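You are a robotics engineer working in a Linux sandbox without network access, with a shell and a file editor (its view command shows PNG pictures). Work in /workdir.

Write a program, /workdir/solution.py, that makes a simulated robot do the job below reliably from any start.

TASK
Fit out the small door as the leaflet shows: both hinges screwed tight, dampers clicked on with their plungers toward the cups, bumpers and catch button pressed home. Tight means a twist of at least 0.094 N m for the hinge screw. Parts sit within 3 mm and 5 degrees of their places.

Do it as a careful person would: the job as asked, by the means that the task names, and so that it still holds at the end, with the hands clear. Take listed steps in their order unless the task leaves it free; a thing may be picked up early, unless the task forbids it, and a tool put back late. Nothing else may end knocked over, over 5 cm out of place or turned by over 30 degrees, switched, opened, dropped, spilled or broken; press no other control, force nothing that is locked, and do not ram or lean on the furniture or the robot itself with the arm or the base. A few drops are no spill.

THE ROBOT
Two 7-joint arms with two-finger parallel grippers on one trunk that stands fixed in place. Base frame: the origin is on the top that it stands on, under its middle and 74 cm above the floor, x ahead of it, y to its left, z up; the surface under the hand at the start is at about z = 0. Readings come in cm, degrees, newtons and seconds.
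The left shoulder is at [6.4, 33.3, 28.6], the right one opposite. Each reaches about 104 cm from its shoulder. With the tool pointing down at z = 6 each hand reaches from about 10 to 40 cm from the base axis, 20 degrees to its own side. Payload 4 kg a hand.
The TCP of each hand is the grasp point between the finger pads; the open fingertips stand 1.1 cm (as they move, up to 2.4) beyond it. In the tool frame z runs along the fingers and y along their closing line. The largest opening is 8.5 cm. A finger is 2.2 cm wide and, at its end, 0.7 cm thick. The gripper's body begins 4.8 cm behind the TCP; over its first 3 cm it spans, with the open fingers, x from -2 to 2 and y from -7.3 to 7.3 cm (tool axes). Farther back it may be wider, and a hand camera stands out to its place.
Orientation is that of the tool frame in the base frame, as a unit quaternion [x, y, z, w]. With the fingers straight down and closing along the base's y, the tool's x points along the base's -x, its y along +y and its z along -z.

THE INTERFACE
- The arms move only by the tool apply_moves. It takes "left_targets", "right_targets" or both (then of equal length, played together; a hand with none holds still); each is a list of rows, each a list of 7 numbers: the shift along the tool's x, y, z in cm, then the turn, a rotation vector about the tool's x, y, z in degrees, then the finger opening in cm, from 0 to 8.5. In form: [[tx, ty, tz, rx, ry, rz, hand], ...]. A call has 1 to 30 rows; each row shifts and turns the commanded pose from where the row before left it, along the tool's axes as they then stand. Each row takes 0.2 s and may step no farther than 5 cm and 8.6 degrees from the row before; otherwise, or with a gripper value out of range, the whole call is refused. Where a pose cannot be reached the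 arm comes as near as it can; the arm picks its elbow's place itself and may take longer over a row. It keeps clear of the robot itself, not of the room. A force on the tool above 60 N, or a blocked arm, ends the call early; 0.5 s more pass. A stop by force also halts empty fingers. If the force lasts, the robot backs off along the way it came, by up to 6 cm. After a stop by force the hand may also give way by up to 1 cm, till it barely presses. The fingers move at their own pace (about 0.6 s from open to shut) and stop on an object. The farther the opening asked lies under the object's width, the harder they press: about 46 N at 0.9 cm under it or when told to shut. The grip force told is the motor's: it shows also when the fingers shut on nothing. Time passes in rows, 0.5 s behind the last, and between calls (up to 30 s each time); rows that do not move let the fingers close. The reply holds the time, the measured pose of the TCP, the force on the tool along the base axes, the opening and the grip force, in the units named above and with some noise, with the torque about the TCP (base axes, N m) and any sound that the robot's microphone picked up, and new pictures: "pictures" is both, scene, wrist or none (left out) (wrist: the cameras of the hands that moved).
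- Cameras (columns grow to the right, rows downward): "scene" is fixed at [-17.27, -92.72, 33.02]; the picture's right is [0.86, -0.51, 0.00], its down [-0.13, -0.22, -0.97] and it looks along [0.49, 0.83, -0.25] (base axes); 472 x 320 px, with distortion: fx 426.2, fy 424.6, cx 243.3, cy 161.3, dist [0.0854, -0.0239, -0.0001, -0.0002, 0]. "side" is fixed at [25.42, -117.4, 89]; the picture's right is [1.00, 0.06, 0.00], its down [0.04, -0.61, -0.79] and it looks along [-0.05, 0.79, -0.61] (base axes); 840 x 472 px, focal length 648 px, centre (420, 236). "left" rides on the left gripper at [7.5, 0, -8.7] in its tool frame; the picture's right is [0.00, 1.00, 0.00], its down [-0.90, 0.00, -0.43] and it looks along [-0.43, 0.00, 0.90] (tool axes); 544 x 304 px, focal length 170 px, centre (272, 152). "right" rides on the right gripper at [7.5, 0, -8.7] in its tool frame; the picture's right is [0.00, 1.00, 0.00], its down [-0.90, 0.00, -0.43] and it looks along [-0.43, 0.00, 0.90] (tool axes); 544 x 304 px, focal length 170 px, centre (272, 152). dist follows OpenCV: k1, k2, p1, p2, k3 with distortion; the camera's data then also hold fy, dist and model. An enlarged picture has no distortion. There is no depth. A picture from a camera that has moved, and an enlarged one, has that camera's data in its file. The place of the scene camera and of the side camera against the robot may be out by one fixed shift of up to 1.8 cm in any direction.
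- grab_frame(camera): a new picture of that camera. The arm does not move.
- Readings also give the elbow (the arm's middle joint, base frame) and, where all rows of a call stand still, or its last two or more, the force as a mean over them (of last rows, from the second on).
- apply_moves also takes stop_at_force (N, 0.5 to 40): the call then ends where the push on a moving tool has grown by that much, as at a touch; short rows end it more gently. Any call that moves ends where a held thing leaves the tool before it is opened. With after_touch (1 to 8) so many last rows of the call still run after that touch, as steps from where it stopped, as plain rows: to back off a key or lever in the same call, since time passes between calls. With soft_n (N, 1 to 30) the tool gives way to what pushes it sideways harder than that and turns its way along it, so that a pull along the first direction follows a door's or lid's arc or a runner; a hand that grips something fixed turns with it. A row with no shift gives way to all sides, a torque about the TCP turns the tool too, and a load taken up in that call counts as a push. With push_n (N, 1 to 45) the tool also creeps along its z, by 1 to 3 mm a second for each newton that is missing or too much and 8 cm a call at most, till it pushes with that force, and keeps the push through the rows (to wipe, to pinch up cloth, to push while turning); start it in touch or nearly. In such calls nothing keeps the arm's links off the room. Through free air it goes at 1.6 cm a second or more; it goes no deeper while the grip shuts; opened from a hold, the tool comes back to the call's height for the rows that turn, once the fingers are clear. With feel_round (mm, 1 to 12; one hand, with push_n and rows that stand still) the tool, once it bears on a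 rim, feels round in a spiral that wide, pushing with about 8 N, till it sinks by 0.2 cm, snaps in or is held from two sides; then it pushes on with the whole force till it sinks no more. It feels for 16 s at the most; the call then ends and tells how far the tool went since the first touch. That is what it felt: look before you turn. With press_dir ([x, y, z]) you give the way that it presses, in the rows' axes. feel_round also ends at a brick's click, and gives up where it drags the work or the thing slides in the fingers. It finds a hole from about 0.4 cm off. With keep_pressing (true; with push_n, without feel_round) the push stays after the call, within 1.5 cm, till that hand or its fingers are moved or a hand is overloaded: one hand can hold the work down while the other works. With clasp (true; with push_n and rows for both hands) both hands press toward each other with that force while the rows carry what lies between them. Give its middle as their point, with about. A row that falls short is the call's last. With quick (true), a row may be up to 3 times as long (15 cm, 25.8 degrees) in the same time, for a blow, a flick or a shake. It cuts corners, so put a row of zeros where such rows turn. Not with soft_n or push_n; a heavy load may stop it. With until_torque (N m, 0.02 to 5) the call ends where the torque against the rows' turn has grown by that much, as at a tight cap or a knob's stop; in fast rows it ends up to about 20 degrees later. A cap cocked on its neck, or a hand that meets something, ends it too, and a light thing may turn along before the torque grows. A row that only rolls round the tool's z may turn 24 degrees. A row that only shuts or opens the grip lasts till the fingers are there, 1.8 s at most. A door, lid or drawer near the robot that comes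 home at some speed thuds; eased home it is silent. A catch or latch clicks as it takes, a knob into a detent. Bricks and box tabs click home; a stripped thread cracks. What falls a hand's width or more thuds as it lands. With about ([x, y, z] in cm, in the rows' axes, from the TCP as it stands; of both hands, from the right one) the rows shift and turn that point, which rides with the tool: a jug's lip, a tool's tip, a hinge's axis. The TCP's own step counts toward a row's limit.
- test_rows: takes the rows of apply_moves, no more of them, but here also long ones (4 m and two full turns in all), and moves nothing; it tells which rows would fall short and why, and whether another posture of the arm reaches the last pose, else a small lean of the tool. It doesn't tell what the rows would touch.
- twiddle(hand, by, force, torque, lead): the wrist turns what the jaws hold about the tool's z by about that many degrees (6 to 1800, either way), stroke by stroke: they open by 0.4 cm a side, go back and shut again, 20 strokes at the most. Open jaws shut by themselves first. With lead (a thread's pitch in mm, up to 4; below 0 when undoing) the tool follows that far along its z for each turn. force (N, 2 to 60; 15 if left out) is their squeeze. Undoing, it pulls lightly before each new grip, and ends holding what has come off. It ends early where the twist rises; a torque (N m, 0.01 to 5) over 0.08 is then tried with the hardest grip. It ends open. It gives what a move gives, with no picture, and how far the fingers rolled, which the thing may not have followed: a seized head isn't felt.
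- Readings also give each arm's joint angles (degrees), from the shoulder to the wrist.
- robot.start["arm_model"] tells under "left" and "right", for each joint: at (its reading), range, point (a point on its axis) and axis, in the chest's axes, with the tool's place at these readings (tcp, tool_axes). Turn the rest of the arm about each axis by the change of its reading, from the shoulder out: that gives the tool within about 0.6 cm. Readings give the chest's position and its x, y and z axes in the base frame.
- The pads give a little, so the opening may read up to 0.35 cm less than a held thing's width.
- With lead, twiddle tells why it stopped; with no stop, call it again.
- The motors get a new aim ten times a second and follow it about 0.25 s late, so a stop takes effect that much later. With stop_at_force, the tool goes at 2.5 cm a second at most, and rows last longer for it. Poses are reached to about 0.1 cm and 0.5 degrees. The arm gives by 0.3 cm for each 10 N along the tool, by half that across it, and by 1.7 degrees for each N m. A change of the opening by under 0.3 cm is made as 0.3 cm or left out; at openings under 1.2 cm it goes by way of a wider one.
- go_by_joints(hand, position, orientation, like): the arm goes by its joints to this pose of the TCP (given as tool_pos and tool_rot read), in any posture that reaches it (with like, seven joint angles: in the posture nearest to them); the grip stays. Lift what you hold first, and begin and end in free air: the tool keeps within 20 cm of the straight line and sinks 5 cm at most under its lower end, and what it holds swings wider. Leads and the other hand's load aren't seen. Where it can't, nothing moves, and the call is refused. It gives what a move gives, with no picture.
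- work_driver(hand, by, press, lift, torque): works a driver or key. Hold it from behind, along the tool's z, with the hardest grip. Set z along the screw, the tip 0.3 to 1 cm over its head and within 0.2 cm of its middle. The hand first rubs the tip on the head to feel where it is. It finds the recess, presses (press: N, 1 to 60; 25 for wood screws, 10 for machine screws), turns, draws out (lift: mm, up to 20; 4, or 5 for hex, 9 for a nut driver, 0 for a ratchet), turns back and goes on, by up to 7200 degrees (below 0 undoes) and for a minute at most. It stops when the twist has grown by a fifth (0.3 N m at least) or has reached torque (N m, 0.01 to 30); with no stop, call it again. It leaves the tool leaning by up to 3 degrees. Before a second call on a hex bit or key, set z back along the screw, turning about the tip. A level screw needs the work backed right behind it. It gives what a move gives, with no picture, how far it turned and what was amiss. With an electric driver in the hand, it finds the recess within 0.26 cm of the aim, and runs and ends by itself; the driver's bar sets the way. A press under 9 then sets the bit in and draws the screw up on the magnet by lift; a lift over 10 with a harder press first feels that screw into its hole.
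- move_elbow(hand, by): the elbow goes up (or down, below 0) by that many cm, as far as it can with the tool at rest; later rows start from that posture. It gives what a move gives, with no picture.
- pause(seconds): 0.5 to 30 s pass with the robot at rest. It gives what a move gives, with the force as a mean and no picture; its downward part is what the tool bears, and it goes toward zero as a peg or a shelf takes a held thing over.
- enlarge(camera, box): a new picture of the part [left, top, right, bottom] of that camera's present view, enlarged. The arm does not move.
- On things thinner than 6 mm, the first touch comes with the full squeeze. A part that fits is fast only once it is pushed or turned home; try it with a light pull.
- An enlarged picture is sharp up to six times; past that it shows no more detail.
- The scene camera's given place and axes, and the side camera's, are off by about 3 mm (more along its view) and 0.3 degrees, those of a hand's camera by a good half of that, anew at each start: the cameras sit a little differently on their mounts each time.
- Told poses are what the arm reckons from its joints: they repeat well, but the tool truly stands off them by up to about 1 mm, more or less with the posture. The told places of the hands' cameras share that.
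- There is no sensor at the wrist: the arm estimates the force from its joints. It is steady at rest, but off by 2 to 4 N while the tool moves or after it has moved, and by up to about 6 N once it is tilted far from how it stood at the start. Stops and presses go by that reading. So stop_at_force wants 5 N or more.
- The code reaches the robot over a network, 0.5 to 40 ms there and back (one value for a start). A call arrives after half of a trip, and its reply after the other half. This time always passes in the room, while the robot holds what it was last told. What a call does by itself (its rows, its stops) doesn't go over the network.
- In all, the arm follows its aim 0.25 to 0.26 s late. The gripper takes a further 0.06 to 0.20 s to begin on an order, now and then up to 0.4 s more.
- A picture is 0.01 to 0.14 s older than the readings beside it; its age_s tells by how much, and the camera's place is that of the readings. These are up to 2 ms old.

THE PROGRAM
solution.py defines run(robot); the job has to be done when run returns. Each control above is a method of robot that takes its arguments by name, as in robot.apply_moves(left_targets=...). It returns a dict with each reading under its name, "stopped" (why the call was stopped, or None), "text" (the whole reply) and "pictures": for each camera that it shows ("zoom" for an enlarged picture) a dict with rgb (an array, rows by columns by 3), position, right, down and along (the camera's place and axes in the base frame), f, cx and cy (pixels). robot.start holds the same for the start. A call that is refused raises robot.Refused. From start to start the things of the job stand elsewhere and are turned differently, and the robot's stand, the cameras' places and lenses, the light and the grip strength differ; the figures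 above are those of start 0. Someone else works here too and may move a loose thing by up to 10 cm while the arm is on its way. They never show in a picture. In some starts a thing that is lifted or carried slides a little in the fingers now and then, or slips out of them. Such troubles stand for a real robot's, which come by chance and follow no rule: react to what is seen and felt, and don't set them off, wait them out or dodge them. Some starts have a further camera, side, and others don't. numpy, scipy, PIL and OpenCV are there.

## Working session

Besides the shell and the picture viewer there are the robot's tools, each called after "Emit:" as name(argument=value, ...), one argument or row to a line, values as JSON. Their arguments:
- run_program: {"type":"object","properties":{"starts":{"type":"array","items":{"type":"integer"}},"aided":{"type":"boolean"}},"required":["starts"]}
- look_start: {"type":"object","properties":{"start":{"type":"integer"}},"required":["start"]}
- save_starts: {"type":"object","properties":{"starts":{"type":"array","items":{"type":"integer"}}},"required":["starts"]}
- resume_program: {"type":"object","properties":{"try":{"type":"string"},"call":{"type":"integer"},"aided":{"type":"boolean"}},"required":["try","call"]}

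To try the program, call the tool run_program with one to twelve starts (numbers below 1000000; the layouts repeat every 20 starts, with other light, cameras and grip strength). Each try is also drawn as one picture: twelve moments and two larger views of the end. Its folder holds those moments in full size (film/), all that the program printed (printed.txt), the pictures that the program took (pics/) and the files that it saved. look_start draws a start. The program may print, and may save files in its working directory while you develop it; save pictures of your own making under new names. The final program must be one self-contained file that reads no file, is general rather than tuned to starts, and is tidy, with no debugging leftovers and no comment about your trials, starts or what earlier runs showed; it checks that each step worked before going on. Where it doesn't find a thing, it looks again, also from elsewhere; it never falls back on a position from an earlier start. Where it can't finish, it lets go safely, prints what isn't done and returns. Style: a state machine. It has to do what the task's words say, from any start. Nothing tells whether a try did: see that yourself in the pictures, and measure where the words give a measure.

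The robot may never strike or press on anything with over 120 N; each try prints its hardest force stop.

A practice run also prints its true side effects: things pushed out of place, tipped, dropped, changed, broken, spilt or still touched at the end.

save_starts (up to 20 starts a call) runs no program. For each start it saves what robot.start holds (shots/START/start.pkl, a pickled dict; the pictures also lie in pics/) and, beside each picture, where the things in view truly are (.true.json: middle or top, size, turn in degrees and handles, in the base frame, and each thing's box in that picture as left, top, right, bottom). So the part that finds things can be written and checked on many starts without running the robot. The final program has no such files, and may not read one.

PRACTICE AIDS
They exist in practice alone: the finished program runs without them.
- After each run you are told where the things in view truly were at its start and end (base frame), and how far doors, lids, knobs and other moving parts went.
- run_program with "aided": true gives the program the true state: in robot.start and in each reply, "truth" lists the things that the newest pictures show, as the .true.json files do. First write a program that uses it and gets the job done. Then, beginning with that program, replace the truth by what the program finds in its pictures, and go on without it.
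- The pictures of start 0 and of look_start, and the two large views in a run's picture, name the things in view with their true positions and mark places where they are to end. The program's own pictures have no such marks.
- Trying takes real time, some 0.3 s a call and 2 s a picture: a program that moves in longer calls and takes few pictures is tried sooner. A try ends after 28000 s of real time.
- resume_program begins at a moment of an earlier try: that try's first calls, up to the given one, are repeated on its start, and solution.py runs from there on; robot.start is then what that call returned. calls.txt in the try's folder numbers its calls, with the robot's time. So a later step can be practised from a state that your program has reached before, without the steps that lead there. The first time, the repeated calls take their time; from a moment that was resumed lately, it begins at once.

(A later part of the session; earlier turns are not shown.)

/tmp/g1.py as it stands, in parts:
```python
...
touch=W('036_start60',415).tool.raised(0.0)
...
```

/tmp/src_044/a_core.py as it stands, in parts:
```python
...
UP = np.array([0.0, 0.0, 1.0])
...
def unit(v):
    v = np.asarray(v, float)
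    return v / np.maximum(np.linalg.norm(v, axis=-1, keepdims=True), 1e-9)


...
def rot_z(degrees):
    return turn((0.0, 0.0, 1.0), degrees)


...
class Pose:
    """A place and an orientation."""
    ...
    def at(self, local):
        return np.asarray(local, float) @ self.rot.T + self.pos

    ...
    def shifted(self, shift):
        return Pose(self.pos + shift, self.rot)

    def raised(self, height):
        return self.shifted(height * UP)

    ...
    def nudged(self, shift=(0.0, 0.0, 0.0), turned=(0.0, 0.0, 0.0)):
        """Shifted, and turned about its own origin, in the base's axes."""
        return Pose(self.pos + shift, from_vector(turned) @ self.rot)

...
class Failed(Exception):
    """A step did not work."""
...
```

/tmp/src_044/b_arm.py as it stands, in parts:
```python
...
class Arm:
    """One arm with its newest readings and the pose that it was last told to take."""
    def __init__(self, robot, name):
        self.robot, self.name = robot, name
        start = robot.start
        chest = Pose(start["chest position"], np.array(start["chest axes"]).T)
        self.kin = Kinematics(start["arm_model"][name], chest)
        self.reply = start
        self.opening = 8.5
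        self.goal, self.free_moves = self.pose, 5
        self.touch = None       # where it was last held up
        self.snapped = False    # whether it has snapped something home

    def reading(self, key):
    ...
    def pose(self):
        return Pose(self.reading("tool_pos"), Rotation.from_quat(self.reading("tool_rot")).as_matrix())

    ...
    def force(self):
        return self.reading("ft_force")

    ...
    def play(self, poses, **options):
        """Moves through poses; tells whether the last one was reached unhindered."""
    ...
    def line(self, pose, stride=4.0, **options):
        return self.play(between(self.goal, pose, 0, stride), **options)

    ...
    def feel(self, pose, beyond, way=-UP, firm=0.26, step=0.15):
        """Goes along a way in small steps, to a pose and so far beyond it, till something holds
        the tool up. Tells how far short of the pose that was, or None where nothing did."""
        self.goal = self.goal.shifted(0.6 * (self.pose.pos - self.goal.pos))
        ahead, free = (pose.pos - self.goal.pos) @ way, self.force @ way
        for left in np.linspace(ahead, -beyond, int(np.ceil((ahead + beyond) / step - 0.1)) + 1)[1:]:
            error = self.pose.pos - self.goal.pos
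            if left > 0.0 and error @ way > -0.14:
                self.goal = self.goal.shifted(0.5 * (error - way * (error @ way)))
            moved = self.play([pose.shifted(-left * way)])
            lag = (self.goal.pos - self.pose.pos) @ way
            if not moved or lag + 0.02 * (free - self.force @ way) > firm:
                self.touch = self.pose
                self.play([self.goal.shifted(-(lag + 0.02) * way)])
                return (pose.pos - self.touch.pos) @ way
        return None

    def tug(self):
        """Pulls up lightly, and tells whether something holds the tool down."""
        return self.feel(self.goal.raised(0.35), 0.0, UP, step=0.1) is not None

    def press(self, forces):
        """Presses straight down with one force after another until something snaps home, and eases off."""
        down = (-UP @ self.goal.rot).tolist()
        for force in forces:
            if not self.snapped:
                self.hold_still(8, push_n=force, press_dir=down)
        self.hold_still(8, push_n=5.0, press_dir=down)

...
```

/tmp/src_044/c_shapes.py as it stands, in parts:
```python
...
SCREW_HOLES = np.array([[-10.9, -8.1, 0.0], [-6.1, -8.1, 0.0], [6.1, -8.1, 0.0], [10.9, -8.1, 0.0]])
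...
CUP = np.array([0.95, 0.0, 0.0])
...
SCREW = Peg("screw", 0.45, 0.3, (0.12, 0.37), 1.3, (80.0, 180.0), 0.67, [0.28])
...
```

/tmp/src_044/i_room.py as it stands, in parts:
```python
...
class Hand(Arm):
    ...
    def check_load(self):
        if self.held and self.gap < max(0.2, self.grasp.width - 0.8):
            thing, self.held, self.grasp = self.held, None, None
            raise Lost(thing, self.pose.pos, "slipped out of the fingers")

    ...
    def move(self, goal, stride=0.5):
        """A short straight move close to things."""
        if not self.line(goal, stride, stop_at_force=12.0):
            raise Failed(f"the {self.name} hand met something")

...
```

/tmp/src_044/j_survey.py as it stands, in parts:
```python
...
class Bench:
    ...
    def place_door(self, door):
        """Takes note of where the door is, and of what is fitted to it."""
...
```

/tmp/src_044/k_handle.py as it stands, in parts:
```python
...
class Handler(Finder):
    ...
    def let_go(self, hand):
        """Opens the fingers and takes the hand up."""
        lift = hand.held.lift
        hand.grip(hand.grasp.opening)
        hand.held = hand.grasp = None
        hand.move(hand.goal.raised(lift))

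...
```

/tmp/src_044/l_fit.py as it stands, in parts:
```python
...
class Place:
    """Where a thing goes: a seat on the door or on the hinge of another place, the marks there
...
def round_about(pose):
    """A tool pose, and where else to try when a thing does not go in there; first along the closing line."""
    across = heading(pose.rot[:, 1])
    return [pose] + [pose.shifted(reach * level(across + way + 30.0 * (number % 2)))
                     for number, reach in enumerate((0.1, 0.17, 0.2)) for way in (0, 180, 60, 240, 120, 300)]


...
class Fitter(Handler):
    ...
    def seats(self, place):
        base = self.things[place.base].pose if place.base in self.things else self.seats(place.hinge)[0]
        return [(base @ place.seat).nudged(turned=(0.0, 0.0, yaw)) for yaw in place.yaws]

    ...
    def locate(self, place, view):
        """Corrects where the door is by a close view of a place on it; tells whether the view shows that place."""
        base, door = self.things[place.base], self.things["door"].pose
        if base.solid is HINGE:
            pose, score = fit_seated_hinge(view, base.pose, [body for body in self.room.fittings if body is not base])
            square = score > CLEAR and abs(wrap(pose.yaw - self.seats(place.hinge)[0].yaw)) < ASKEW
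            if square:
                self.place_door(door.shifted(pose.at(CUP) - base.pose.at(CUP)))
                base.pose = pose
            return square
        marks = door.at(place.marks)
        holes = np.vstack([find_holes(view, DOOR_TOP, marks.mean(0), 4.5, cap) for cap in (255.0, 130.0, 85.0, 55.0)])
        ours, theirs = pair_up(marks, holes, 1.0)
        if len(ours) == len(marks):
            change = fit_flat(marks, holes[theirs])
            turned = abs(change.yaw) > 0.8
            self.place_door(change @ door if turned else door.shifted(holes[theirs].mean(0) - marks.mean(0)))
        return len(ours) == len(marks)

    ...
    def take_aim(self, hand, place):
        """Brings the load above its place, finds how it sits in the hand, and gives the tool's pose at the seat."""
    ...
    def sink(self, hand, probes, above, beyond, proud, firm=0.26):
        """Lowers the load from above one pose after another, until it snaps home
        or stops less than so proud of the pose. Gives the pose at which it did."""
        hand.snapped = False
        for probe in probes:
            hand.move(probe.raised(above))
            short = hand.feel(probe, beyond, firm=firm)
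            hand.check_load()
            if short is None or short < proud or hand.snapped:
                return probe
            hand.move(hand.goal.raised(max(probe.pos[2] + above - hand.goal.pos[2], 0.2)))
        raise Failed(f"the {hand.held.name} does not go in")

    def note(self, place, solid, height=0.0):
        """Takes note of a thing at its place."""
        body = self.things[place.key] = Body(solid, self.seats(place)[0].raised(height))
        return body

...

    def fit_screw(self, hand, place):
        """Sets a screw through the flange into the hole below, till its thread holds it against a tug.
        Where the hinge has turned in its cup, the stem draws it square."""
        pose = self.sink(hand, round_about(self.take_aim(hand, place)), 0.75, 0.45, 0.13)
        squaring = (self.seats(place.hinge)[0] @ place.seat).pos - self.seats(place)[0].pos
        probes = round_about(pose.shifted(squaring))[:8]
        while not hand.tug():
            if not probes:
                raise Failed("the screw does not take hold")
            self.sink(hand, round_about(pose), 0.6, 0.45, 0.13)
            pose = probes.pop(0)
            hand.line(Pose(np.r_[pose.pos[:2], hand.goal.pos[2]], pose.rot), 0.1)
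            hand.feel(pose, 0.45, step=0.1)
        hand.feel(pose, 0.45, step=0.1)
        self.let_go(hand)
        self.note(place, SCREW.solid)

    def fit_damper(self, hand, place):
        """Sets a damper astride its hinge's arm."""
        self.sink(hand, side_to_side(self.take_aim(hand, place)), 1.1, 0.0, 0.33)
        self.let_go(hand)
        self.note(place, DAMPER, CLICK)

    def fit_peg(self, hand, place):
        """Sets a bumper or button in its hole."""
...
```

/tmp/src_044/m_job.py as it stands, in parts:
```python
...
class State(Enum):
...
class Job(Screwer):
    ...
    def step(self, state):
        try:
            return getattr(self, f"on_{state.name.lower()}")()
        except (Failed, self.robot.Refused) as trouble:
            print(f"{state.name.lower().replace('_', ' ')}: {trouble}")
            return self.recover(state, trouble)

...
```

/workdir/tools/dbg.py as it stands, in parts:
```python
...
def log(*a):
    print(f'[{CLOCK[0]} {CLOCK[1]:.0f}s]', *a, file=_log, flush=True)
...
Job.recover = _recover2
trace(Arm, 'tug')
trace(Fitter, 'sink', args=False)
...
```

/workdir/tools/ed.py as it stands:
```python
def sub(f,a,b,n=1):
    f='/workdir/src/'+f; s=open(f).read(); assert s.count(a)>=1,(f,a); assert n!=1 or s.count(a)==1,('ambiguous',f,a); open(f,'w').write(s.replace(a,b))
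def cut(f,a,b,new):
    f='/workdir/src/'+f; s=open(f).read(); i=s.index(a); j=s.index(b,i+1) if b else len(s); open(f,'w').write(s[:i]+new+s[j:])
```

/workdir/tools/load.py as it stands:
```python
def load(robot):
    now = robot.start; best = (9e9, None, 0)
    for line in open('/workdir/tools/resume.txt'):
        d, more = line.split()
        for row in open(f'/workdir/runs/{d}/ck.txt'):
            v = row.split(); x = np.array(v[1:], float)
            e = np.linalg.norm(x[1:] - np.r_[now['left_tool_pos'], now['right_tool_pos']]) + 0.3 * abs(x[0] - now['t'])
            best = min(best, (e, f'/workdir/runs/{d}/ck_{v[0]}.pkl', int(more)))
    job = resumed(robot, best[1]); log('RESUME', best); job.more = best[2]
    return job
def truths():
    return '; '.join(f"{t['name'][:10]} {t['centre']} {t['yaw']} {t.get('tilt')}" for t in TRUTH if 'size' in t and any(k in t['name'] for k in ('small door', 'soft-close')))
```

```bash
cd /workdir && cat > /tmp/c6.py <<'EOF'
import glob,re
for f in sorted(glob.glob('/workdir/runs/0[234][0-9]_*/log.txt')):
    b=f.split('/')[3][:3]
    if b < '030' or b>'044': continue
    L=open(f).read().split('\n'); cur=None; out=[]
    for i,l in enumerate(L):
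        if 'STATE' in l:
            if cur: out.append(cur)
            cur=[l.split('STATE')[1].split()[2]+':'] if 'FIT screw' in l else None
        if cur is not None and '= tug' in l: cur.append('T' if 'True' in l else 'f')
    if out: print(f.split('/')[3][:13], ' | '.join(''.join(o) for o in out))
EOF
python3 /tmp/c6.py; grep -h "TROUBLE.*\(not tight\|not to be felt\)" runs/0[234]*/log.txt | cut -d']' -f2 | sort | uniq -c; grep -l "TROUBLE.*\(not tight\|not to be felt\)" runs/0[234]*/log.txt; grep -h " driver \[" runs/04[34]*/log.txt | cut -c1-260 | head -8
```

```text
030_start13 1: | 2: | 3: | 4:
030_start17 1: | 2:
031_start13 1: | 2: | 3: | 4:
031_start17 1: | 1: | 2: | 3: | 4:
032_start16 1: | 2: | 3:
032_start7 1:
032_start9 1: | 2: | 3: | 4:
034_start60 1: | 1: | 1:
034_start61 1: | 2: | 3: | 4:
034_start66 1: | 2: | 3: | 4:
034_start74 1: | 2: | 3: | 4:
035_start60 1: | 1:
037_start80 1:T | 2:T | 3:f | 4:T
037_start91 1:f | 2: | 2:
037_start94 1:f | 2:T | 3: | 3:T | 4:T | 1:f
038_start102 1:T | 2:T | 3:f | 3: | 3: | 3:
038_start103 1: | 1:T | 2:fT | 3:fT | 4:T
038_start105 1:
038_start107 1:T | 2:fffT | 3:ffT | 4:ffT
038_start86 1:ffT | 2: | 2: | 2:ffffffT | 3:T | 4:T
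038_start91 1:fT | 2:T | 3:fffT
043_start1002 1:T | 2:fT | 3:T | 4:fT
043_start1003 1:fffT | 2:T | 3:T | 4:fT
043_start1008 1:T | 2:fT | 3:T | 4:T
043_start1013 1: | 1:T | 2:ffffffffffT | 3:fT | 4:T | 2:fT
044_start1000 1:fffffffff | 1: | 1:T | 2:fT | 3:fffffffff | 3: | 3:fffffffff | 3: | 3:ffT | 4:ffffffffT
044_start1001 1:T | 2:T | 3:fT | 4:fT
044_start1005 1:ffffT | 2:ffffffffT | 3:fffffffff | 3: | 3:fffffffff | 3: | 3:ffT
044_start1006 1:ffT | 2:T | 3:T | 4:T
044_start1007 1:T | 2:fffffffff | 2:ffffffT | 3: | 3:fT | 4:fffffffff | 4:fffffffff | 4:T
044_start1011 1:fffffffff | 1: | 1:T | 2:fT | 3: | 3: | 3:ffffT | 4:fffffffff | 4:fffffffff | 4:ffffffffT
044_start1015 1:fT | 2:fT | 3:fffffffff | 3:ffT | 4:T
044_start1019 1:T | 2:ffffT | 3:fT | 4:fffffffff | 4:fffffffff | 4:fffffffff | 4:ffffT
      4  TROUBLE screw 1 is not tight
      1  TROUBLE screw 2 is not tight
      7  TROUBLE screw 3 is not tight
      1  TROUBLE screw 4 is not tight
      1  TROUBLE the screw is not to be felt in its hole
runs/028_start3/log.txt
runs/030_start13/log.txt
runs/038_start107/log.txt
runs/043_start1013/log.txt
[842 968s]    driver [21.6  10.99 21.95] F [ 1.8  0.9 -8.4] gap 4.19 ['heard: click', 'turned: 0.0', 'stopped: the twist has grown']
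[876 1016s]    driver [21.07  6.24 21.94] F [ 0.7  0.3 -6.9] gap 4.19 ['heard: click', 'turned: 0.0', 'stopped: the twist has grown']
[909 1062s]    driver [19.67 -6.06 21.94] F [ 1.5  0.8 -7.7] gap 4.19 ['heard: click', 'turned: 0.0', 'stopped: the twist has grown']
[944 1107s]    driver [ 19.18 -10.67  21.94] F [ 1.5  0.2 -8.6] gap 4.19 ['heard: click', 'turned: 0.0', 'stopped: the twist has grown']
[920 1061s]    driver [19.23 10.73 21.93] F [ 0.9 -0.6 -6.4] gap 4.22 ['heard: click', 'turned: 0.0', 'stopped: the twist has grown']
[955 1106s]    driver [19.04  5.88 21.92] F [ 0.7  0.4 -7.4] gap 4.22 ['heard: click', 'turned: 0.0', 'stopped: the twist has grown']
[989 1151s]    driver [18.71 -6.48 21.91] F [ 0.4  0.2 -4.7] gap 4.22 ['heard: click', 'turned: 0.0', 'stopped: the twist has grown']
[1023 1194s]    driver [ 18.19 -11.87  21.9 ] F [ 1.7  0.8 -7. ] gap 4.22 ['heard: click', 'turned: 0.0', 'stopped: the twist has grown']
```

```bash
cd /workdir && for r in 028_start3 030_start13 038_start107 043_start1013; do echo == $r; grep -h " driver \[\|TROUBLE.*\(tight\|felt\)\|fit_standing" runs/$r/log.txt | sed 's/  */ /g' | cut -c1-230 | grep -v "fit_standing" | head -24; done
```

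```text
== 028_start3
[963 1204s] TROUBLE screw 1 is not tight
[982 1286s] TROUBLE screw 1 is not tight
[1001 1370s] TROUBLE screw 1 is not tight
== 030_start13
[840 991s] driver [24.85 17.77 22.1 ] F [ 0.7 -2.5 -4.9] gap 4.2 ['stops so far: 2, the hardest at 66 N', 'turned: 0.0', 'stopped: the bit has found no recess']
[843 995s] TROUBLE screw 1 is not tight
[858 1028s] driver [24.32 17.21 21.96] F [ 0.1 -1.4 -7.2] gap 4.2 ['heard: click', 'stops so far: 2, the hardest at 66 N', 'turned: 0.0', 'stopped: the twist has grown']
[876 1063s] driver [24.25 12.21 21.96] F [-1.1 -1.3 -6.6] gap 4.2 ['heard: click', 'stops so far: 2, the hardest at 66 N', 'turned: 0.0', 'stopped: the twist has grown']
[894 1100s] driver [23.68 0.1 21.99] F [ 1.9 -2.7 -7.7] gap 4.2 ['heard: click', 'stops so far: 2, the hardest at 66 N', 'turned: 0.0', 'stopped: the twist has grown']
[913 1182s] driver [23.25 -4.62 21.94] F [ 0.5 -1.3 -4.3] gap 4.2 ['stops so far: 2, the hardest at 66 N', 'turned: 0.0', 'stopped: the bit has left its recess']
[916 1185s] TROUBLE screw 4 is not tight
== 038_start107
[1073 1298s] driver [29.83 12.57 21.88] F [ 1.6 -0.8 -6.8] gap 4.22 ['heard: click', 'turned: 0.0', 'stopped: the twist has grown']
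[1096 1335s] driver [29.67 7.68 21.88] F [ 0.3 1.2 -6.5] gap 4.22 ['heard: click', 'turned: 0.0', 'stopped: the twist has grown']
[1119 1369s] driver [29.18 -4.2 22.39] F [ 0.8 -2.2 -6.6] gap 4.22 ['heard: click', 'turned: 0.0', 'stopped: the twist has grown']
[1122 1373s] TROUBLE screw 3 is not tight
[1142 1440s] driver [29.12 -3.95 22.37] F [ 2.7 0.2 -7. ] gap 4.22 ['heard: click, click', 'turned: 0.0', 'stopped: the twist has grown']
[1145 1443s] TROUBLE screw 3 is not tight
[1165 1489s] driver [29.13 -4.28 22.98] F [ 1.1 -0.7 -7.2] gap 4.22 ['heard: click', 'turned: 0.0', 'stopped: the twist has grown']
[1168 1492s] TROUBLE screw 3 is not tight
[1188 1525s] driver [29.43 -4.13 22.97] F [ 0.8 0.2 -5.7] gap 4.22 ['heard: click', 'turned: 0.0', 'stopped: the twist has grown']
[1191 1528s] TROUBLE screw 3 is not tight
[1211 1559s] driver [28.91 -3.83 22.96] F [-0.5 0.4 -7.6] gap 4.22 ['heard: click', 'turned: 0.0', 'stopped: the twist has grown']
[1214 1563s] TROUBLE screw 3 is not tight
[1234 1601s] driver [28.86 -4.21 22.97] F [-0.9 -1.4 -6.9] gap 4.22 ['heard: click', 'turned: 0.0', 'stopped: the twist has grown']
[1237 1604s] TROUBLE screw 3 is not tight
[1258 1653s] driver [29.44 -5.34 21.87] F [ 2. -1.2 -6.7] gap 4.22 ['turned: 0.0', 'stopped: it turns freely and follows no thread']
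[1261 1656s] TROUBLE screw 3 is not tight
== 043_start1013
[993 1022s] driver [24.54 16.68 21.9 ] F [-0.2 -1.6 -7.4] gap 4.19 ['heard: click', 'turned: 0.0', 'stopped: the twist has grown']
[1026 1139s] driver [23.99 12.2 21.89] F [ 1.7 -1.8 -2.8] gap 4.19 ['turned: 0.0', 'stopped: the bit has found no recess']
[1029 1142s] TROUBLE screw 2 is not tight
[1070 1171s] TROUBLE the screw is not to be felt in its hole
[1916 2176s] driver [25.11 12.49 21.84] F [-0.2 -0.1 -4.9] gap 4.19 ['heard: click', 'turned: 0.0', 'stopped: the twist has grown']
[1951 2226s] driver [24.15 0.1 21.85] F [ 0.5 -0.4 -7.5] gap 4.19 ['heard: click', 'turned: 0.0', 'stopped: the twist has grown']
[1984 2274s] driver [23.78 -4.54 21.84] F [ 2.1 -0.2 -7.7] gap 4.19 ['heard: click', 'turned: 0.0', 'stopped: the twist has grown']
```

```bash
cd /workdir && head -8 runs/043_start1013/ck.txt; grep -n "STATE" runs/043_start1013/log.txt | head -12; sed -n 100,185p src/c_shapes.py
```

```text
0062 103.2 26.02 56.01 32.97 26.97 -27.99 31.99
0106 177.0 23.55 31.86 15.26 25.99 -55.97 32.98
0189 274.7 26.05 56.05 32.99 21.7 -14.46 13.0
0206 294.8 31.29 35.89 7.48 26.19 -55.89 33.12
0248 329.5 21.64 14.66 7.02 26.19 -55.89 33.12
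0263 344.0 31.25 27.53 7.48 26.19 -55.89 33.12
0307 379.8 20.53 -2.36 7.21 26.19 -55.89 33.12
0322 394.3 18.4 -16.13 7.03 26.19 -55.89 33.12
1:[0 0s] STATE SURVEY None cpu 1
2:[62 103s] STATE FIND hinge 1 cpu 2
7:[106 177s] STATE FIND hinge 1 cpu 15
18:[189 275s] STATE PICK hinge 1 cpu 29
24:[206 295s] STATE FIT hinge 1 cpu 29
30:[248 330s] STATE PICK hinge 2 cpu 31
36:[263 344s] STATE FIT hinge 2 cpu 31
42:[307 380s] STATE PICK screw 1 cpu 32
48:[322 394s] STATE FIT screw 1 cpu 34
55:[345 414s] STATE RETREAT screw 1 cpu 37
56:[348 423s] STATE FIT screw 1 cpu 37
68:[421 482s] STATE PICK screw 2 cpu 38

@lru_cache(maxsize=None)
def fingers(gap):
    """The pads, the links behind them and the palm, in the tool frame."""
    tip, half = fingertip(gap), gap / 2.0
    boxes = []
    for x, inner, outer, low, high in ((PAD, 0.0, PAD_THICKNESS, 0.0, 3.8), (0.8, 0.7, 1.5, 0.55, 4.0),
                                       (2.0, 0.0, 3.2, 3.7, 5.4), (2.0, 0.0, 4.7 - 0.4 * half, 5.4, tip + 7.0)):
        boxes += [(span(x), (s * (half + inner), s * (half + outer)), (tip - high, tip - low)) for s in (-1, 1)]
    return Solid(boxes + [(span(2.0), span(max(6.4, half + 3.0)), (-8.5, -5.8))], step=5.0)


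# The door: the origin is the middle of its top face, the cups lie toward -y.
DOOR_TOP = 1.9
HINGE_SEATS = np.array([[-8.5, -8.1, 0.0], [8.5, -8.1, 0.0]])       # between each hinge's screw holes
CUPS = np.array([[-8.5, -9.05, 0.0], [8.5, -9.05, 0.0]])
SCREW_HOLES = np.array([[-10.9, -8.1, 0.0], [-6.1, -8.1, 0.0], [6.1, -8.1, 0.0], [10.9, -8.1, 0.0]])
BUMPER_HOLES = np.array([[-12.5, 9.3, 0.0], [12.5, 9.3, 0.0]])
BUTTON_HOLE = np.array([0.0, 9.3, 0.0])
DOOR_HOLES = np.vstack([SCREW_HOLES, BUMPER_HOLES, BUTTON_HOLE])
HOLE_RADIUS = 0.24
DOOR = Solid([(span(15.0), span(11.3), (-DOOR_TOP, 0.0))], step=0.8)

# The boards that the parts come on, and the block with the screwdrivers: the origin is on top.
BOARD_TOP, RAIL_TOP = 2.2, 3.4
SCREW_BOARD = Solid([(span(5.5), span(8.5), (-BOARD_TOP, 0.0))], step=0.5)
HINGE_BOARD = Solid([(span(11.0), span(8.5), (-BOARD_TOP, 0.0))], step=0.5)
BLOCK_TOP = 7.0
BLOCK = Solid([(span(3.5), span(9.5), (-BLOCK_TOP, 0.0))], step=0.5)

# The leaflet: the origin is the middle of its foot; it leans back toward x.
LEAFLET = Solid([((0.0, 0.3), span(21.0), (0.0, 32.5))], step=1.0)
LEAFLET_LEAN = 35.5
LEAFLET_ZONE = Solid([((-0.5, 8.0), span(26.0), (-2.0, 33.0))], step=100.0)

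# The screwdrivers: the origin is on top of the handle; the electric one's bar lies along x.
DRIVER_TOP, DRIVER_LENGTH = 22.6, 22.0
DRIVER = Solid([(span(2.0), span(2.0), (-11.5, -0.3))], step=0.4)
HAND_DRIVER_TOP = 19.6
HAND_DRIVER = Solid(rounds=[(0.0, 0.0, -10.0, 1.2, 0.0, 1.5)], step=0.4)

# A hinge: the origin is on top of its flange, between the screw holes; x runs along its arm.
FLANGE = 0.25
FLANGE_HOLES = np.array([[0.0, -2.4, 0.0], [0.0, 2.4, 0.0]])
CUP = np.array([0.95, 0.0, 0.0])
ARM_TOP = 1.53
HINGE = Solid([((1.45, 7.9), span(0.75), (0.2, ARM_TOP)),
               ((0.63, 1.5), (0.43, 0.58), (-0.1, 0.6)), ((0.63, 1.5), (-0.58, -0.43), (-0.1, 0.6)),
               (span(0.91), (1.55, 3.11), (-FLANGE, 0.0)), (span(0.91), (-3.11, -1.55), (-FLANGE, 0.0))],
              [(0.95, 0.0, -FLANGE, 1.85, 0.0, 1.85), (0.95, 0.0, -1.38, 1.72, -FLANGE, 1.72)],
              [(0.95, 0.0, 0.0, 1.55), (0.0, -2.4, 0.0, 0.3), (0.0, 2.4, 0.0, 0.3)], step=0.25)

# A damper: the origin is on top of its body; x runs toward the plunger.
DAMPER = Solid([(span(1.56), span(1.06), (-1.15, -0.03)), ((1.56, 2.74), span(0.66), (-0.97, -0.23)),
                (span(1.38), (0.86, 1.06), (-1.98, -1.15)), (span(1.38), (-1.06, -0.86), (-1.98, -1.15))],
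               step=0.2, seams=(span(1.4), span(1.1), (-1.2, -1.1)))


STEM = 0.5                # how thick the stem of a screw, bumper or button is
CHAMFER = 0.075           # at its tip


class Peg:
    """A screw, bumper or button. Its origin is the middle of its head, and its stem runs along -z.
    It lies at one of some tilts (rests), or stands in its board with the origin so high above it."""

    def __init__(self, name, radius, head, crown, stem, rests, stands, recesses=()):
        self.name, self.radius, self.head, self.rests, self.stands = name, radius, head, rests, stands
        self.top, self.tip = head / 2 + crown[0], head / 2 + stem
        self.length = self.top + self.tip
        rounds = [(0.0, 0.0, -head / 2, radius, head / 2, radius), (0.0, 0.0, head / 2, radius, self.top, crown[1])]
        circles = [(0.0, 0.0, self.top, recess) for recess in recesses]
        shaft, collar = ((0.0, 0.0, -low, STEM / 2, -head / 2, STEM / 2) for low in (self.tip - CHAMFER, stands))
        point = (0.0, 0.0, -self.tip, STEM / 2 - CHAMFER, CHAMFER - self.tip, STEM / 2)
        self.solid, self.cap = Solid((), [shaft, *rounds, point], circles, 0.1), Solid((), [collar, *rounds], circles, 0.1)

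    def lying(self, place, tilt, yaw):
        """Its pose on a surface: tilted from upright, with the stem toward yaw."""
        rot = rot_z(yaw) @ rot_y(-tilt)
        return Pose(place - UP * (self.solid.corners @ rot[2]).min(), rot)


SCREW = Peg("screw", 0.45, 0.3, (0.12, 0.37), 1.3, (80.0, 180.0), 0.67, [0.28])
BUMPER = Peg("bumper", 0.6, 0.56, (0.14, 0.48), 0.9, (90.0, 67.0, 180.0), 0.48)
BUTTON = Peg("catch button", 0.9, 0.5, (0.1, 0.8), 0.9, (52.0, 90.0, 180.0), 0.45)
PEGS = (SCREW, BUMPER, BUTTON)
```

```bash
cd /workdir && cat > tools/e22.py <<'EOF'
def run(robot):
    job = load(robot)
    hole = SCREW_HOLES[0]
    place = Place("screw", 1, None, Pose(hole + SCREW.tip * UP), SCREW_HOLES[:2], (0.0, 1.9, 0.0), SCREW)
    job.steps = [(State.FIT, place)]
    state = State.CHOOSE
    while state is not State.FIT: state = job.step(state)
    hand = job.holder
    def pull(n=4):
        out = []
        base = hand.pose.pos[2]
        hand.play([hand.goal.raised(base - hand.goal.pos[2] + 0.15)]); out.append(f'{100*(hand.pose.pos[2]-hand.goal.pos[2]):.0f};{hand.force[2]:.0f}')
        hand.play([hand.goal.raised(0.15)]); out.append(f'{100*(hand.pose.pos[2]-hand.goal.pos[2]):.0f};{hand.force[2]:.0f}')
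        return hand.goal.pos[2] - hand.pose.pos[2] + 0.02 * (free - hand.force[2]) > 0.17, ' '.join(out)
    def show(pose):
        d = hand.pose.pos - pose.pos; f = hand.force
        return f'({100*d[0]:.0f},{100*d[1]:.0f},{100*d[2]:.0f};{f[0]:.0f},{f[1]:.0f},{f[2]:.0f})'
    def twist(angle):
        screw = hand.goal @ hand.load.pose
        hand.play([Pose(screw.pos, rot_z(a) @ screw.rot) @ hand.grasp.tool for a in np.linspace(0, angle, 9)[1:]])
    free = 1.0
    grid = [(x, y) for y in (0, -0.1, 0.1, -0.2, 0.2) for x in (0, -0.1, 0.1, -0.2, 0.2)]
    for k, (x, y) in enumerate(grid):
        try:
            if k % 13 == 0: aim_ = job.take_aim(hand, place); log('X aim', truths())
            probe = aim_.shifted((x, y, 0))
            hand.move(probe.raised(0.6))
            hand.feel(probe, 0.3, firm=0.2, step=0.1)
            a = show(aim_); z = hand.goal.pos[2]
            twist(-20); b = show(aim_)
            held, text = pull()
            if held:
                hand.line(hand.goal.raised(z - hand.goal.pos[2]), 0.1); twist(45); again, t2 = pull()
                text += f' | {again} {t2}'
            log('X', (x, y), 'HELD' if held else 'free', a, b, text)
            hand.line(hand.goal.raised(0.5), 0.3)
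        except Failed as e:
            log('X failed', e); break
    log('X end', truths())
EOF
tools/mk tools/load.py tools/e22.py
```

```text
(no output)
```

Emit:
resume_program(
  try="043_start1013",
  call=189,
  aided=true,
)

```text
start 1013: the program ran to its end; ended at 533 s after 290 calls; force stops 0; side effects: dr screw1 is still touched; picture: runs/047_start1013/film.png
truly, at the start (base frame, cm): small door middle [32.6, 5.6, 1.0], turned -93.0 degrees; soft-close hinge middle [31.2, 36.0, 2.4], turned -89.0 degrees; soft-close hinge middle [31.3, 27.6, 2.4], turned -89.0 degrees; clip-on damper middle [21.1, 35.9, 3.7], turned -89.0 degrees; clip-on damper middle [21.3, 27.5, 3.7], turned -89.0 degrees; hinge screw middle [18.5, -16.5, 2.3], turned -90.0 degrees; hinge screw middle [18.5, -20.5, 2.3], turned -90.0 degrees; hinge screw middle [18.6, -36.1, 0.3], turned -110.0 degrees; hinge screw middle [13.1, -27.9, 0.3], turned -48.0 degrees; push-in bumper middle [23.8, -17.5, 2.3], turned -90.0 degrees; push-in bumper middle [23.8, -22.5, 2.3], turned -90.0 degrees; catch button middle [15.8, -13.1, 0.6], turned -45.0 degrees; electric cross screwdriver middle [37.0, -22.0, 15.9], turned -99.0 degrees; way bar (green end pushed in: it drives in; red: o middle [36.6, -21.9, 10.8], slid to 0.5 (shut -0.5, open 0.5); cross screwdriver middle [35.8, -30.4, 10.1], turned -99.0 degrees; electric cross screwdriver shaft middle [37.1, -21.9, 5.5], turned to 0.0 degrees (shut 0.0, open 360.0)
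truly, at the end (base frame, cm): small door middle [32.4, 5.6, 1.0], turned -92.0 degrees; soft-close hinge middle [31.2, 36.0, 2.4], turned -89.0 degrees; soft-close hinge middle [31.3, 27.6, 2.4], turned -89.0 degrees; clip-on damper middle [21.1, 35.9, 3.7], turned -89.0 degrees; clip-on damper middle [21.3, 27.5, 3.7], turned -89.0 degrees; hinge screw middle [27.0, 4.6, 12.3], turned 168.0 degrees; hinge screw middle [18.5, -20.5, 2.3], turned -90.0 degrees; hinge screw middle [18.6, -36.1, 0.3], turned -110.0 degrees; hinge screw middle [13.1, -27.9, 0.3], turned -48.0 degrees; push-in bumper middle [23.8, -17.5, 2.3], turned -90.0 degrees; push-in bumper middle [23.8, -22.5, 2.3], turned -90.0 degrees; catch button middle [15.8, -13.1, 0.6], turned -45.0 degrees; way bar (green end pushed in: it drives in; red: o middle [36.6, -21.9, 10.8], slid to 0.5 (shut -0.5, open 0.5); electric cross screwdriver middle [37.0, -22.0, 15.9], turned -99.0 degrees; door leaflet middle [56.6, 7.6, 13.3], turned -90.0 degrees; electric cross screwdriver shaft middle [37.1, -21.9, 5.5], turned to 0.0 degrees (shut 0.0, open 360.0)
truly, parts that move: way bar (green end pushed in: it drives in; red: o slides from -5 (shut) to 5 (open) mm: 5 at the start, 5 to 5 on the way, 5 at the end; electric cross screwdriver shaft turns from 0 (shut) to 360 (open) degrees: 0 at the start, 0 to 0 on the way, 0 at the end
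```

```bash
cd /workdir && tools/lg 047_start1013 189 | grep -v "feel" | cut -c1-200 | tail -40
```

```text
[189 275s] RESUME (np.float64(0.026457513110647354), '/workdir/runs/043_start1013/ck_0189.pkl', 1)
[189 275s] STATE PICK screw 1
[190 275s] SHORT [26.01 56.01 33.01] -> [ 12.83 -27.97 2.66] [-3.29 19.73 0. ] -170.5204547950541 [-34.2 -0.7 15.1 103. 0. 77.7 4.2] 1 left hand would fall short: row 1 (
[191 275s] SHORT [26.01 56.01 33.01] -> [ 13.5 -27.86 5.84] [-3.29 19.73 0. ] -170.5204547950541 [-34.2 -0.7 15.1 103. 0. 77.7 4.2] 1 left hand would fall short: row 1 (r
[191 275s] > pick (left screw0@[ 18.55 -16.44 2.87]y-0.0t0.0 Fw0.9c0.3) lean [ 0. -0. 0.] yaw 100 spare [1.66]
[199 290s] = refit (screw0@[ 18.55 -16.44 2.87]y-0.0t0.0 v0199 .) -> 0.91
[207 298s] grip left 0.89 [-3. 2.4 0.3]
[208 300s] lifted gap 0.89
[229 317s] = held (v0229) shift [-0.11 0.03 0. ] turn [1.38 1.15 0. ] score 0.63
[232 320s] X aim small door [32.6, 5.6, 1.0] -93.0 0; soft-close [31.2, 36.0, 2.4] -89.0 3; soft-close [31.3, 27.6, 2.4] -89.0 3
[250 337s] X (0, 0) HELD (-7,3,-17;-4,4,1) (-1,-4,-18;-2,5,1) -7;-5 -16;-3 | False -1;2 -2;2
[268 354s] X (-0.1, 0) HELD (-11,1,-22;-2,1,7) (-9,-9,-24;-2,4,4) -15;-3 -15;-4 | False -5;-0 3;2
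[282 367s] X (0.1, 0) free (14,-2,-18;-0,1,5) (22,-19,-18;-2,3,5) -1;3 -4;1
[300 384s] X (-0.2, 0) HELD (-18,-1,-24;-0,3,2) (-17,-8,-26;-1,2,6) -15;-1 -13;-2 | False 1;0 3;0
[314 396s] X (0.2, 0) free (18,-3,-20;-1,2,4) (26,-16,-20;-3,2,4) -6;0 1;3
[332 413s] X (0, -0.1) HELD (-4,-9,-26;-2,3,3) (-0,-19,-27;-2,6,0) -15;-2 -18;-6 | False 2;3 -2;2
[347 426s] X (-0.1, -0.1) free (-8,-13,-20;-1,1,3) (-6,-17,-21;-2,3,5) 1;0 -1;-0
[362 439s] X (0.1, -0.1) free (11,-7,-22;-3,-0,5) (13,-20,-22;-1,3,5) -4;2 -0;0
[377 452s] X (-0.2, -0.1) free (-20,-6,-22;-1,1,4) (-14,-21,-21;-1,3,5) -3;1 3;1
[392 464s] X (0.2, -0.1) free (25,-15,-22;-2,3,4) (25,-25,-23;-1,3,4) -4;-0 2;2
[407 477s] X (0, 0.1) free (-2,2,-21;-0,2,2) (3,-7,-23;-0,1,4) -5;1 2;1
[422 490s] X (-0.1, 0.1) free (-6,9,-23;-1,2,7) (-2,-1,-22;-2,2,5) 0;2 2;1
[436 502s] X (0.1, 0.1) free (13,9,-23;-0,4,1) (19,-1,-22;-0,3,4) 0;1 -1;1
[460 518s] = held (v0460) shift [-0.25 0. -0.22] turn [-0.44 7.06 -0.01] score 0.49
[479 533s] = held (v0479) shift [ 0.01 0. -0.01] turn [0.08 1.9 0.02] score 0.58
[479 533s] X failed the left arm finds no way
[479 533s] X end small door [32.4, 5.6, 1.0] -92.0 0; soft-close [31.2, 36.0, 2.4] -89.0 3; soft-close [31.3, 27.6, 2.4] -89.0 3
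```

```bash
cd /workdir && cat > /tmp/c7.py <<'EOF'
import glob,re,numpy as np,collections
rows=[]
for f in sorted(glob.glob('/workdir/runs/04[34]_*/log.txt')):
    L=open(f).read().split('\n')
    for i,l in enumerate(L):
        if 'feel' in l and '= tug' in L[i+1]:
            st=[tuple(map(int,s)) for s in re.findall(r'\((-?\d+),(-?\d+),(-?\d+);(-?\d+)\)',l)]
            j=i-1
            while '= sink' not in L[j]: j-=1
            k=j-1
            while 'feel' not in L[k]: k-=1
            pv=[tuple(map(int,s)) for s in re.findall(r'\((-?\d+),(-?\d+),(-?\d+);(-?\d+)\)',L[k])]
            ok='True' in L[i+1]
            s=st[-2] if ok else st[-1]
            rows.append((f.split('/')[3][:3],ok,s[2],s[3]-pv[0][3],s[3]))
for b in ('043','044'):
  for ok in (True,False):
    r=[x for x in rows if x[0]==b and x[1]==ok]
    print(b,ok,len(r),sorted(collections.Counter(int(np.floor((-x[2]-2*x[3])/4)*4) for x in r).items()))
    print('   lag',sorted(collections.Counter(int(np.floor(-x[2]/4)*4) for x in r).items()))
    print('   F',sorted(collections.Counter(x[4] for x in r).items()))
EOF
python3 /tmp/c7.py
```

```text
043 True 17 [(12, 2), (16, 2), (20, 5), (24, 3), (28, 2), (32, 2), (36, 1)]
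   lag [(12, 1), (16, 5), (20, 6), (24, 5)]
   F [(-6, 2), (-5, 1), (-4, 1), (-3, 2), (-2, 2), (-1, 2), (0, 4), (1, 2), (2, 1)]
043 False 19 [(-4, 6), (0, 1), (4, 1), (8, 7), (12, 3), (16, 1)]
   lag [(-4, 5), (0, 1), (4, 3), (8, 7), (12, 2), (16, 1)]
   F [(-3, 1), (-2, 1), (-1, 2), (0, 2), (1, 7), (2, 6)]
044 True 31 [(16, 1), (20, 1), (24, 5), (28, 21), (32, 3)]
   lag [(16, 22), (20, 9)]
   F [(-10, 1), (-9, 1), (-8, 2), (-6, 7), (-5, 6), (-4, 6), (-3, 7), (-1, 1)]
044 False 197 [(-16, 3), (-12, 3), (-8, 36), (-4, 61), (0, 43), (4, 33), (8, 16), (12, 2)]
   lag [(-16, 1), (-12, 6), (-8, 57), (-4, 60), (0, 37), (4, 30), (8, 4), (12, 2)]
   F [(-4, 6), (-3, 8), (-2, 32), (-1, 58), (0, 60), (1, 29), (2, 4)]
```

```bash
cd /workdir && tools/lg 047_start1013 208 268 | cut -c1-200; tools/lg 046_start1013 409 448 | cut -c1-200; cat src/j_track.py | sed -n 1,5p; sed -n '/def fit_held/,/^def /p' src/*.py
```

```text
[208 300s] lifted gap 0.89
[224 313s] feel left [27.4 17.03 5.54] -> 0.01 | (-5,7,-2;2) (0,1,-2;0) (1,-2,6;4) (1,-3,21;8) (1,-4,-3;2)
[229 317s] = held (v0229) shift [-0.11 0.03 0. ] turn [1.38 1.15 0. ] score 0.63
[232 320s] X aim small door [32.6, 5.6, 1.0] -93.0 0; soft-close [31.2, 36.0, 2.4] -89.0 3; soft-close [31.3, 27.6, 2.4] -89.0 3
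[243 329s] feel left [25.4 16.99 5.55] -> -0.17 | (-5,4,-1;0) (-6,3,-6;-0) (-7,3,4;1) (-7,3,13;5) (-7,3,-2;1)
[250 337s] X (0, 0) HELD (-7,3,-17;-4,4,1) (-1,-4,-18;-2,5,1) -7;-5 -16;-3 | False -1;2 -2;2
[261 346s] feel left [25.3 16.99 5.55] -> None | (1,5,5;2) (-2,6,5;1) (-2,-2,1;2) (-0,1,-2;4) (-1,1,8;7)
[268 354s] X (-0.1, 0) HELD (-11,1,-22;-2,1,7) (-9,-9,-24;-2,4,4) -15;-3 -15;-4 | False -5;-0 3;2
[409 462s] X 1 0 small door [32.4, 5.5, 1.0] -92.0 0; soft-close [21.2, 14.5, 2.1] -94.0 4; soft-close [20.4, -2.6, 2.1] -92.0 3
[416 468s] feel left [24.69 16.41 5.48] -> 0.21 | (-2,-1,-4;1) (-3,-0,-4;2) (-2,-2,6;3) (-2,-2,21;7) (-3,-2,0;2)
[424 474s] feel left [24.6 16.47 5.48] -> 0.21 | (-0,-1,0;1) (-9,-1,-0;0) (4,-2,8;3) (3,-2,21;6) (3,-2,1;0)
[432 480s] feel left [24.77 16.36 5.48] -> 0.21 | (4,5,-0;2) (6,6,-1;1) (-2,-2,8;4) (-2,-3,21;8) (-2,-2,0;2)
[440 486s] feel left [24.6 16.37 5.48] -> 0.19 | (-2,-1,-1;4) (-3,0,1;4) (0,-1,5;4) (0,-1,19;9) (-1,-1,0;4)
[448 492s] feel left [24.78 16.46 5.48] -> None | (3,10,6;1) (2,1,7;1) (-5,1,2;1) (-7,10,3;1) (-7,7,10;2)
[448 492s] = sink -> [24.78 16.46 5.48]y-122.4t171.0
[448 492s] X in (-3,-12,-5;-4,-4,2) squaring -0.012953292623853228 -0.052388113439169555


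# ----------------------------------------------------------------------------- keeping track of loose things

LARGE_STOCK = {"hinge": 2, "damper": 2}
def fit_held(solid, grasp, view, spread, touch):
    """The tool's pose in the frame of a thing that it holds against a plain background, and how well that fits the view.
    The thing may have shifted and turned between the pads. Touch is a tool pose at which its lowest point is at height 0."""
    hold = grasp.tool.inverse()
    pivot = hold.at(grasp.point)

    def place(x):
        rot = from_vector(x[3:])
        pose = Pose(pivot + x[:3] + rot @ (hold.pos - pivot), rot @ hold.rot)
        return pose.shifted(-(touch @ pose).at(solid.corners)[:, 2].min() * UP @ touch.rot)

    view = view.of_load()
    sights, pitches = [Sight(view, standing_out(view, Body(solid, hold)))], (0.0, -9.0, 9.0, -22.0, 22.0)
    fits = [fit(solid, lambda x, by=pitch: place(x + (0, 0, 0, 0, by, 0)), spread, sights, 0.01) for pitch in pitches]
    pose, _ = max(fits, key=lambda entry: entry[1] + clarity(solid, entry[0], sights)
                  - 0.003 * np.linalg.norm(to_vector(entry[0].rot @ hold.rot.T)))
    return pose.inverse(), clarity(solid, pose, sights)


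# ----------------------------------------------------------------------------- finding the larger things

def speckled(view, scale):
```

```bash
cd /workdir && cat > /tmp/ed1.py <<'EOF'
exec(open('/workdir/tools/ed.py').read())
sub('src/l_fit.py', "self.place_door(door.shifted(pose.at(CUP) - base.pose.at(CUP)))", "self.place_door(door.shifted((pose.at(CUP) - self.seats(place.hinge)[0].at(CUP)) * (1.0, 1.0, 0.0)))")
cut('src/l_fit.py', "    def fit_screw(self, hand, place):", "    def fit_damper(self, hand, place):", '''    def fit_screw(self, hand, place):
        """Sets a screw through the flange, and starts it in the hole below so that its thread holds it against a tug.
        The loose hinge turns in its cup as the stem draws it square, and to either side of that."""
        entry = self.sink(hand, round_about(self.take_aim(hand, place)), 0.75, 0.45, 0.13, 0.21)
        square = self.seats(place.hinge)[0]
        hole = (square @ place.seat).pos
        way, floor = unit(np.cross(UP, hole - square.at(CUP))), hand.touch.pos[2]
        screw = (entry @ hand.load.pose).shifted((floor - entry.pos[2]) * UP)
        for aside in (hole - self.seats(place)[0].pos) @ way + np.array([0.0, 0.13, -0.13, 0.26, -0.26, 0.0]):
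            probe = screw.shifted(aside * way)
            hand.play([hand.goal.raised(floor + 0.04 - hand.goal.pos[2]), probe.raised(0.04) @ hand.grasp.tool])
            hand.play([probe.nudged(-0.13 * UP, -angle * UP) @ hand.grasp.tool for angle in (0.0, 6.0, 12.0)])
            hand.check_load()
            if hand.pose.pos[2] > floor + 0.15:
                break
            if hand.tug():
                hand.play([hand.goal.raised(floor - hand.goal.pos[2])])
                self.let_go(hand)
                return self.note(place, SCREW.solid)
        hand.play([probe.nudged(-0.13 * UP, angle * UP) @ hand.grasp.tool for angle in (-6.0, 0.0, 6.0, 12.0)])
        hand.line(hand.goal.raised(1.0), 0.15)
        raise Failed("the screw does not take hold")

''')
cut('src/b_arm.py', "    def tug(self):", "    def press(self, forces):", '''    def tug(self):
        """Pulls up lightly, and tells whether something holds the tool down."""
        self.play([self.goal.raised(self.pose.pos[2] + 0.23 - self.goal.pos[2])])
        return self.goal.pos[2] - self.pose.pos[2] + 0.02 * (self.idle - self.force)[2] > 0.17

''')
sub('src/b_arm.py', "        self.snapped = False    # whether it has snapped something home\n", "        self.idle = self.force  # what it read in free air before that\n        self.snapped = False    # whether it has snapped something home\n")
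sub('src/b_arm.py', "        ahead, free = (pose.pos - self.goal.pos) @ way, self.force @ way\n", "        ahead, self.idle, self.touch = (pose.pos - self.goal.pos) @ way, self.force, None\n")
sub('src/b_arm.py', "0.02 * (free - self.force @ way) > firm", "0.02 * (self.idle - self.force) @ way > firm")
EOF
python3 /tmp/ed1.py; grep -n "\.touch" src/*.py; grep -n "def place_door" -A14 src/*.py
```

```text
src/b_arm.py:108:        self.touch = None       # where it was last held up
src/b_arm.py:187:                self.touch = self.pose
src/b_arm.py:189:                return (pose.pos - self.touch.pos) @ way
src/l_fit.py:90:        touch = hand.touch.raised(-face)
src/j_survey.py:39:    def place_door(self, door):
src/j_survey.py-40-        """Takes note of where the door is, and of what is fitted to it."""
src/j_survey.py-41-        if "door" in self.things:
src/j_survey.py-42-            change = door @ self.things["door"].pose.inverse()
src/j_survey.py-43-            for body in self.room.named("door", "fitted"):
src/j_survey.py-44-                body.pose = change @ body.pose
src/j_survey.py-45-        else:
src/j_survey.py-46-            self.things["door"] = Body(DOOR, door)
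src/j_survey.py-47-
src/j_survey.py-48-    def find_door(self):
src/j_survey.py-49-        def finder(view, place):
src/j_survey.py-50-            door = match_door(find_holes(view, DOOR_TOP, place, 32.0))
src/j_survey.py-51-            return door and (door, view)
src/j_survey.py-52-
src/j_survey.py-53-        middle, found = np.array([34.0, -2.0, 0.0]), NoneTraceback (most recent call last):
  File "/tmp/ed1.py", line 2, in <module>
    sub('src/l_fit.py', "self.place_door(door.shifted(pose.at(CUP) - base.pose.at(CUP)))", "self.place_door(door.shifted((pose.at(CUP) - self.seats(place.hinge)[0].at(CUP)) * (1.0, 1.0, 0.0)))")
    ~~~^^^^^^^^^^^^^^^^^^^^^^^^^^^^^^^^^^^^^^^^^^^^^^^^^^^^^^^^^^^^^^^^^^^^^^^^^^^^^^^^^^^^^^^^^^^^^^^^^^^^^^^^^^^^^^^^^^^^^^^^^^^^^^^^^^^^^^^^^^^^^^^^^^^^^^^^^^^^^^^^^^^^^^^^^^^^^^^^^^^^^^^^^^^
  File "<string>", line 2, in sub
FileNotFoundError: [Errno 2] No such file or directory: '/workdir/src/src/l_fit.py'
```

```bash
cd /workdir && cat > /tmp/ed1.py <<'EOF'
exec(open('/workdir/tools/ed.py').read())
sub('l_fit.py', "self.place_door(door.shifted(pose.at(CUP) - base.pose.at(CUP)))", "self.place_door(door.shifted((pose.at(CUP) - self.seats(place.hinge)[0].at(CUP)) * (1.0, 1.0, 0.0)))")
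cut('l_fit.py', "    def fit_screw(self, hand, place):", "    def fit_damper(self, hand, place):", '''    def fit_screw(self, hand, place):
        """Sets a screw through the flange, and starts it in the hole below so that its thread holds it against a tug.
        The loose hinge turns in its cup as the stem draws it square, and to either side of that."""
        self.sink(hand, round_about(self.take_aim(hand, place)), 0.75, 0.45, 0.13, 0.21)
        square, entry, tool = self.seats(place.hinge)[0], hand.goal @ hand.load.pose, hand.grasp.tool
        hole, floor = (square @ place.seat).pos, hand.goal.pos[2]
        way = unit(np.cross(UP, hole - square.at(CUP)))
        for aside in (hole - self.seats(place)[0].pos) @ way + np.array([0.0, 0.13, -0.13, 0.26, -0.26, 0.0]):
            probe = entry.shifted(aside * way)
            hand.line(probe @ tool)
            hand.play([probe.nudged(-0.15 * UP, -angle * UP) @ tool for angle in (0.0, 8.0, 16.0)])
            held = hand.pose.pos[2] < floor + 0.12 and hand.tug()
            hand.line(hand.goal.raised(floor - hand.goal.pos[2]))
            hand.check_load()
            if held:
                self.let_go(hand)
                return self.note(place, SCREW.solid)
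        hand.line(entry @ tool)
        hand.line(hand.goal.raised(1.0), 0.15)
        raise Failed("the screw does not take hold")

''')
cut('b_arm.py', "    def tug(self):", "    def press(self, forces):", '''    def tug(self):
        """Pulls up lightly, and tells whether something holds the tool down."""
        self.play([self.goal.raised(self.pose.pos[2] + 0.23 - self.goal.pos[2])])
        return self.goal.pos[2] - self.pose.pos[2] + 0.02 * (self.idle - self.force)[2] > 0.17

''')
sub('b_arm.py', "        self.snapped = False    # whether it has snapped something home\n", "        self.idle = self.force  # what it read in free air before that\n        self.snapped = False    # whether it has snapped something home\n")
sub('b_arm.py', "        ahead, free = (pose.pos - self.goal.pos) @ way, self.force @ way\n", "        ahead, self.idle = (pose.pos - self.goal.pos) @ way, self.force\n")
sub('b_arm.py', "0.02 * (free - self.force @ way) > firm", "0.02 * (self.idle - self.force) @ way > firm")
sub('l_fit.py', "short = hand.feel(probe, beyond, firm=firm)", "short = hand.feel(probe, beyond, firm=firm, step=min(0.15, firm / 2))")
EOF
python3 /tmp/ed1.py; cat >> tools/dbg.py <<'EOF'
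_tg = Arm.tug
def _tug(self):
    p0, g0, f0 = self.pose.pos, self.goal.pos, self.force
    r = _tg(self); log(f'   tugged {r} from {p0} e {100*(p0-g0)} F {f0} -> lag {100*(self.goal.pos-self.pose.pos)[2]:.0f} dF {(self.idle-self.force)[2]:.1f}')
    return r
Arm.tug = _tug
EOF
sed -i "s/^trace(Arm, 'tug')$//" tools/dbg.py
cat tools/res.py | tail -4; echo "043_start1013 4" > tools/resume.txt; tools/mk tools/res.py
```

```text
    for h in job.hands: h.__dict__.setdefault('snapped', False)
    n = len(job.open_steps())
    STOP[0] = lambda job, state: TROUBLES[0] >= 8 or (state is State.CHOOSE and len(job.open_steps()) <= n - best[2] and best[2] < n and not job.holder)
    job.run(State.CHOOSE)
```

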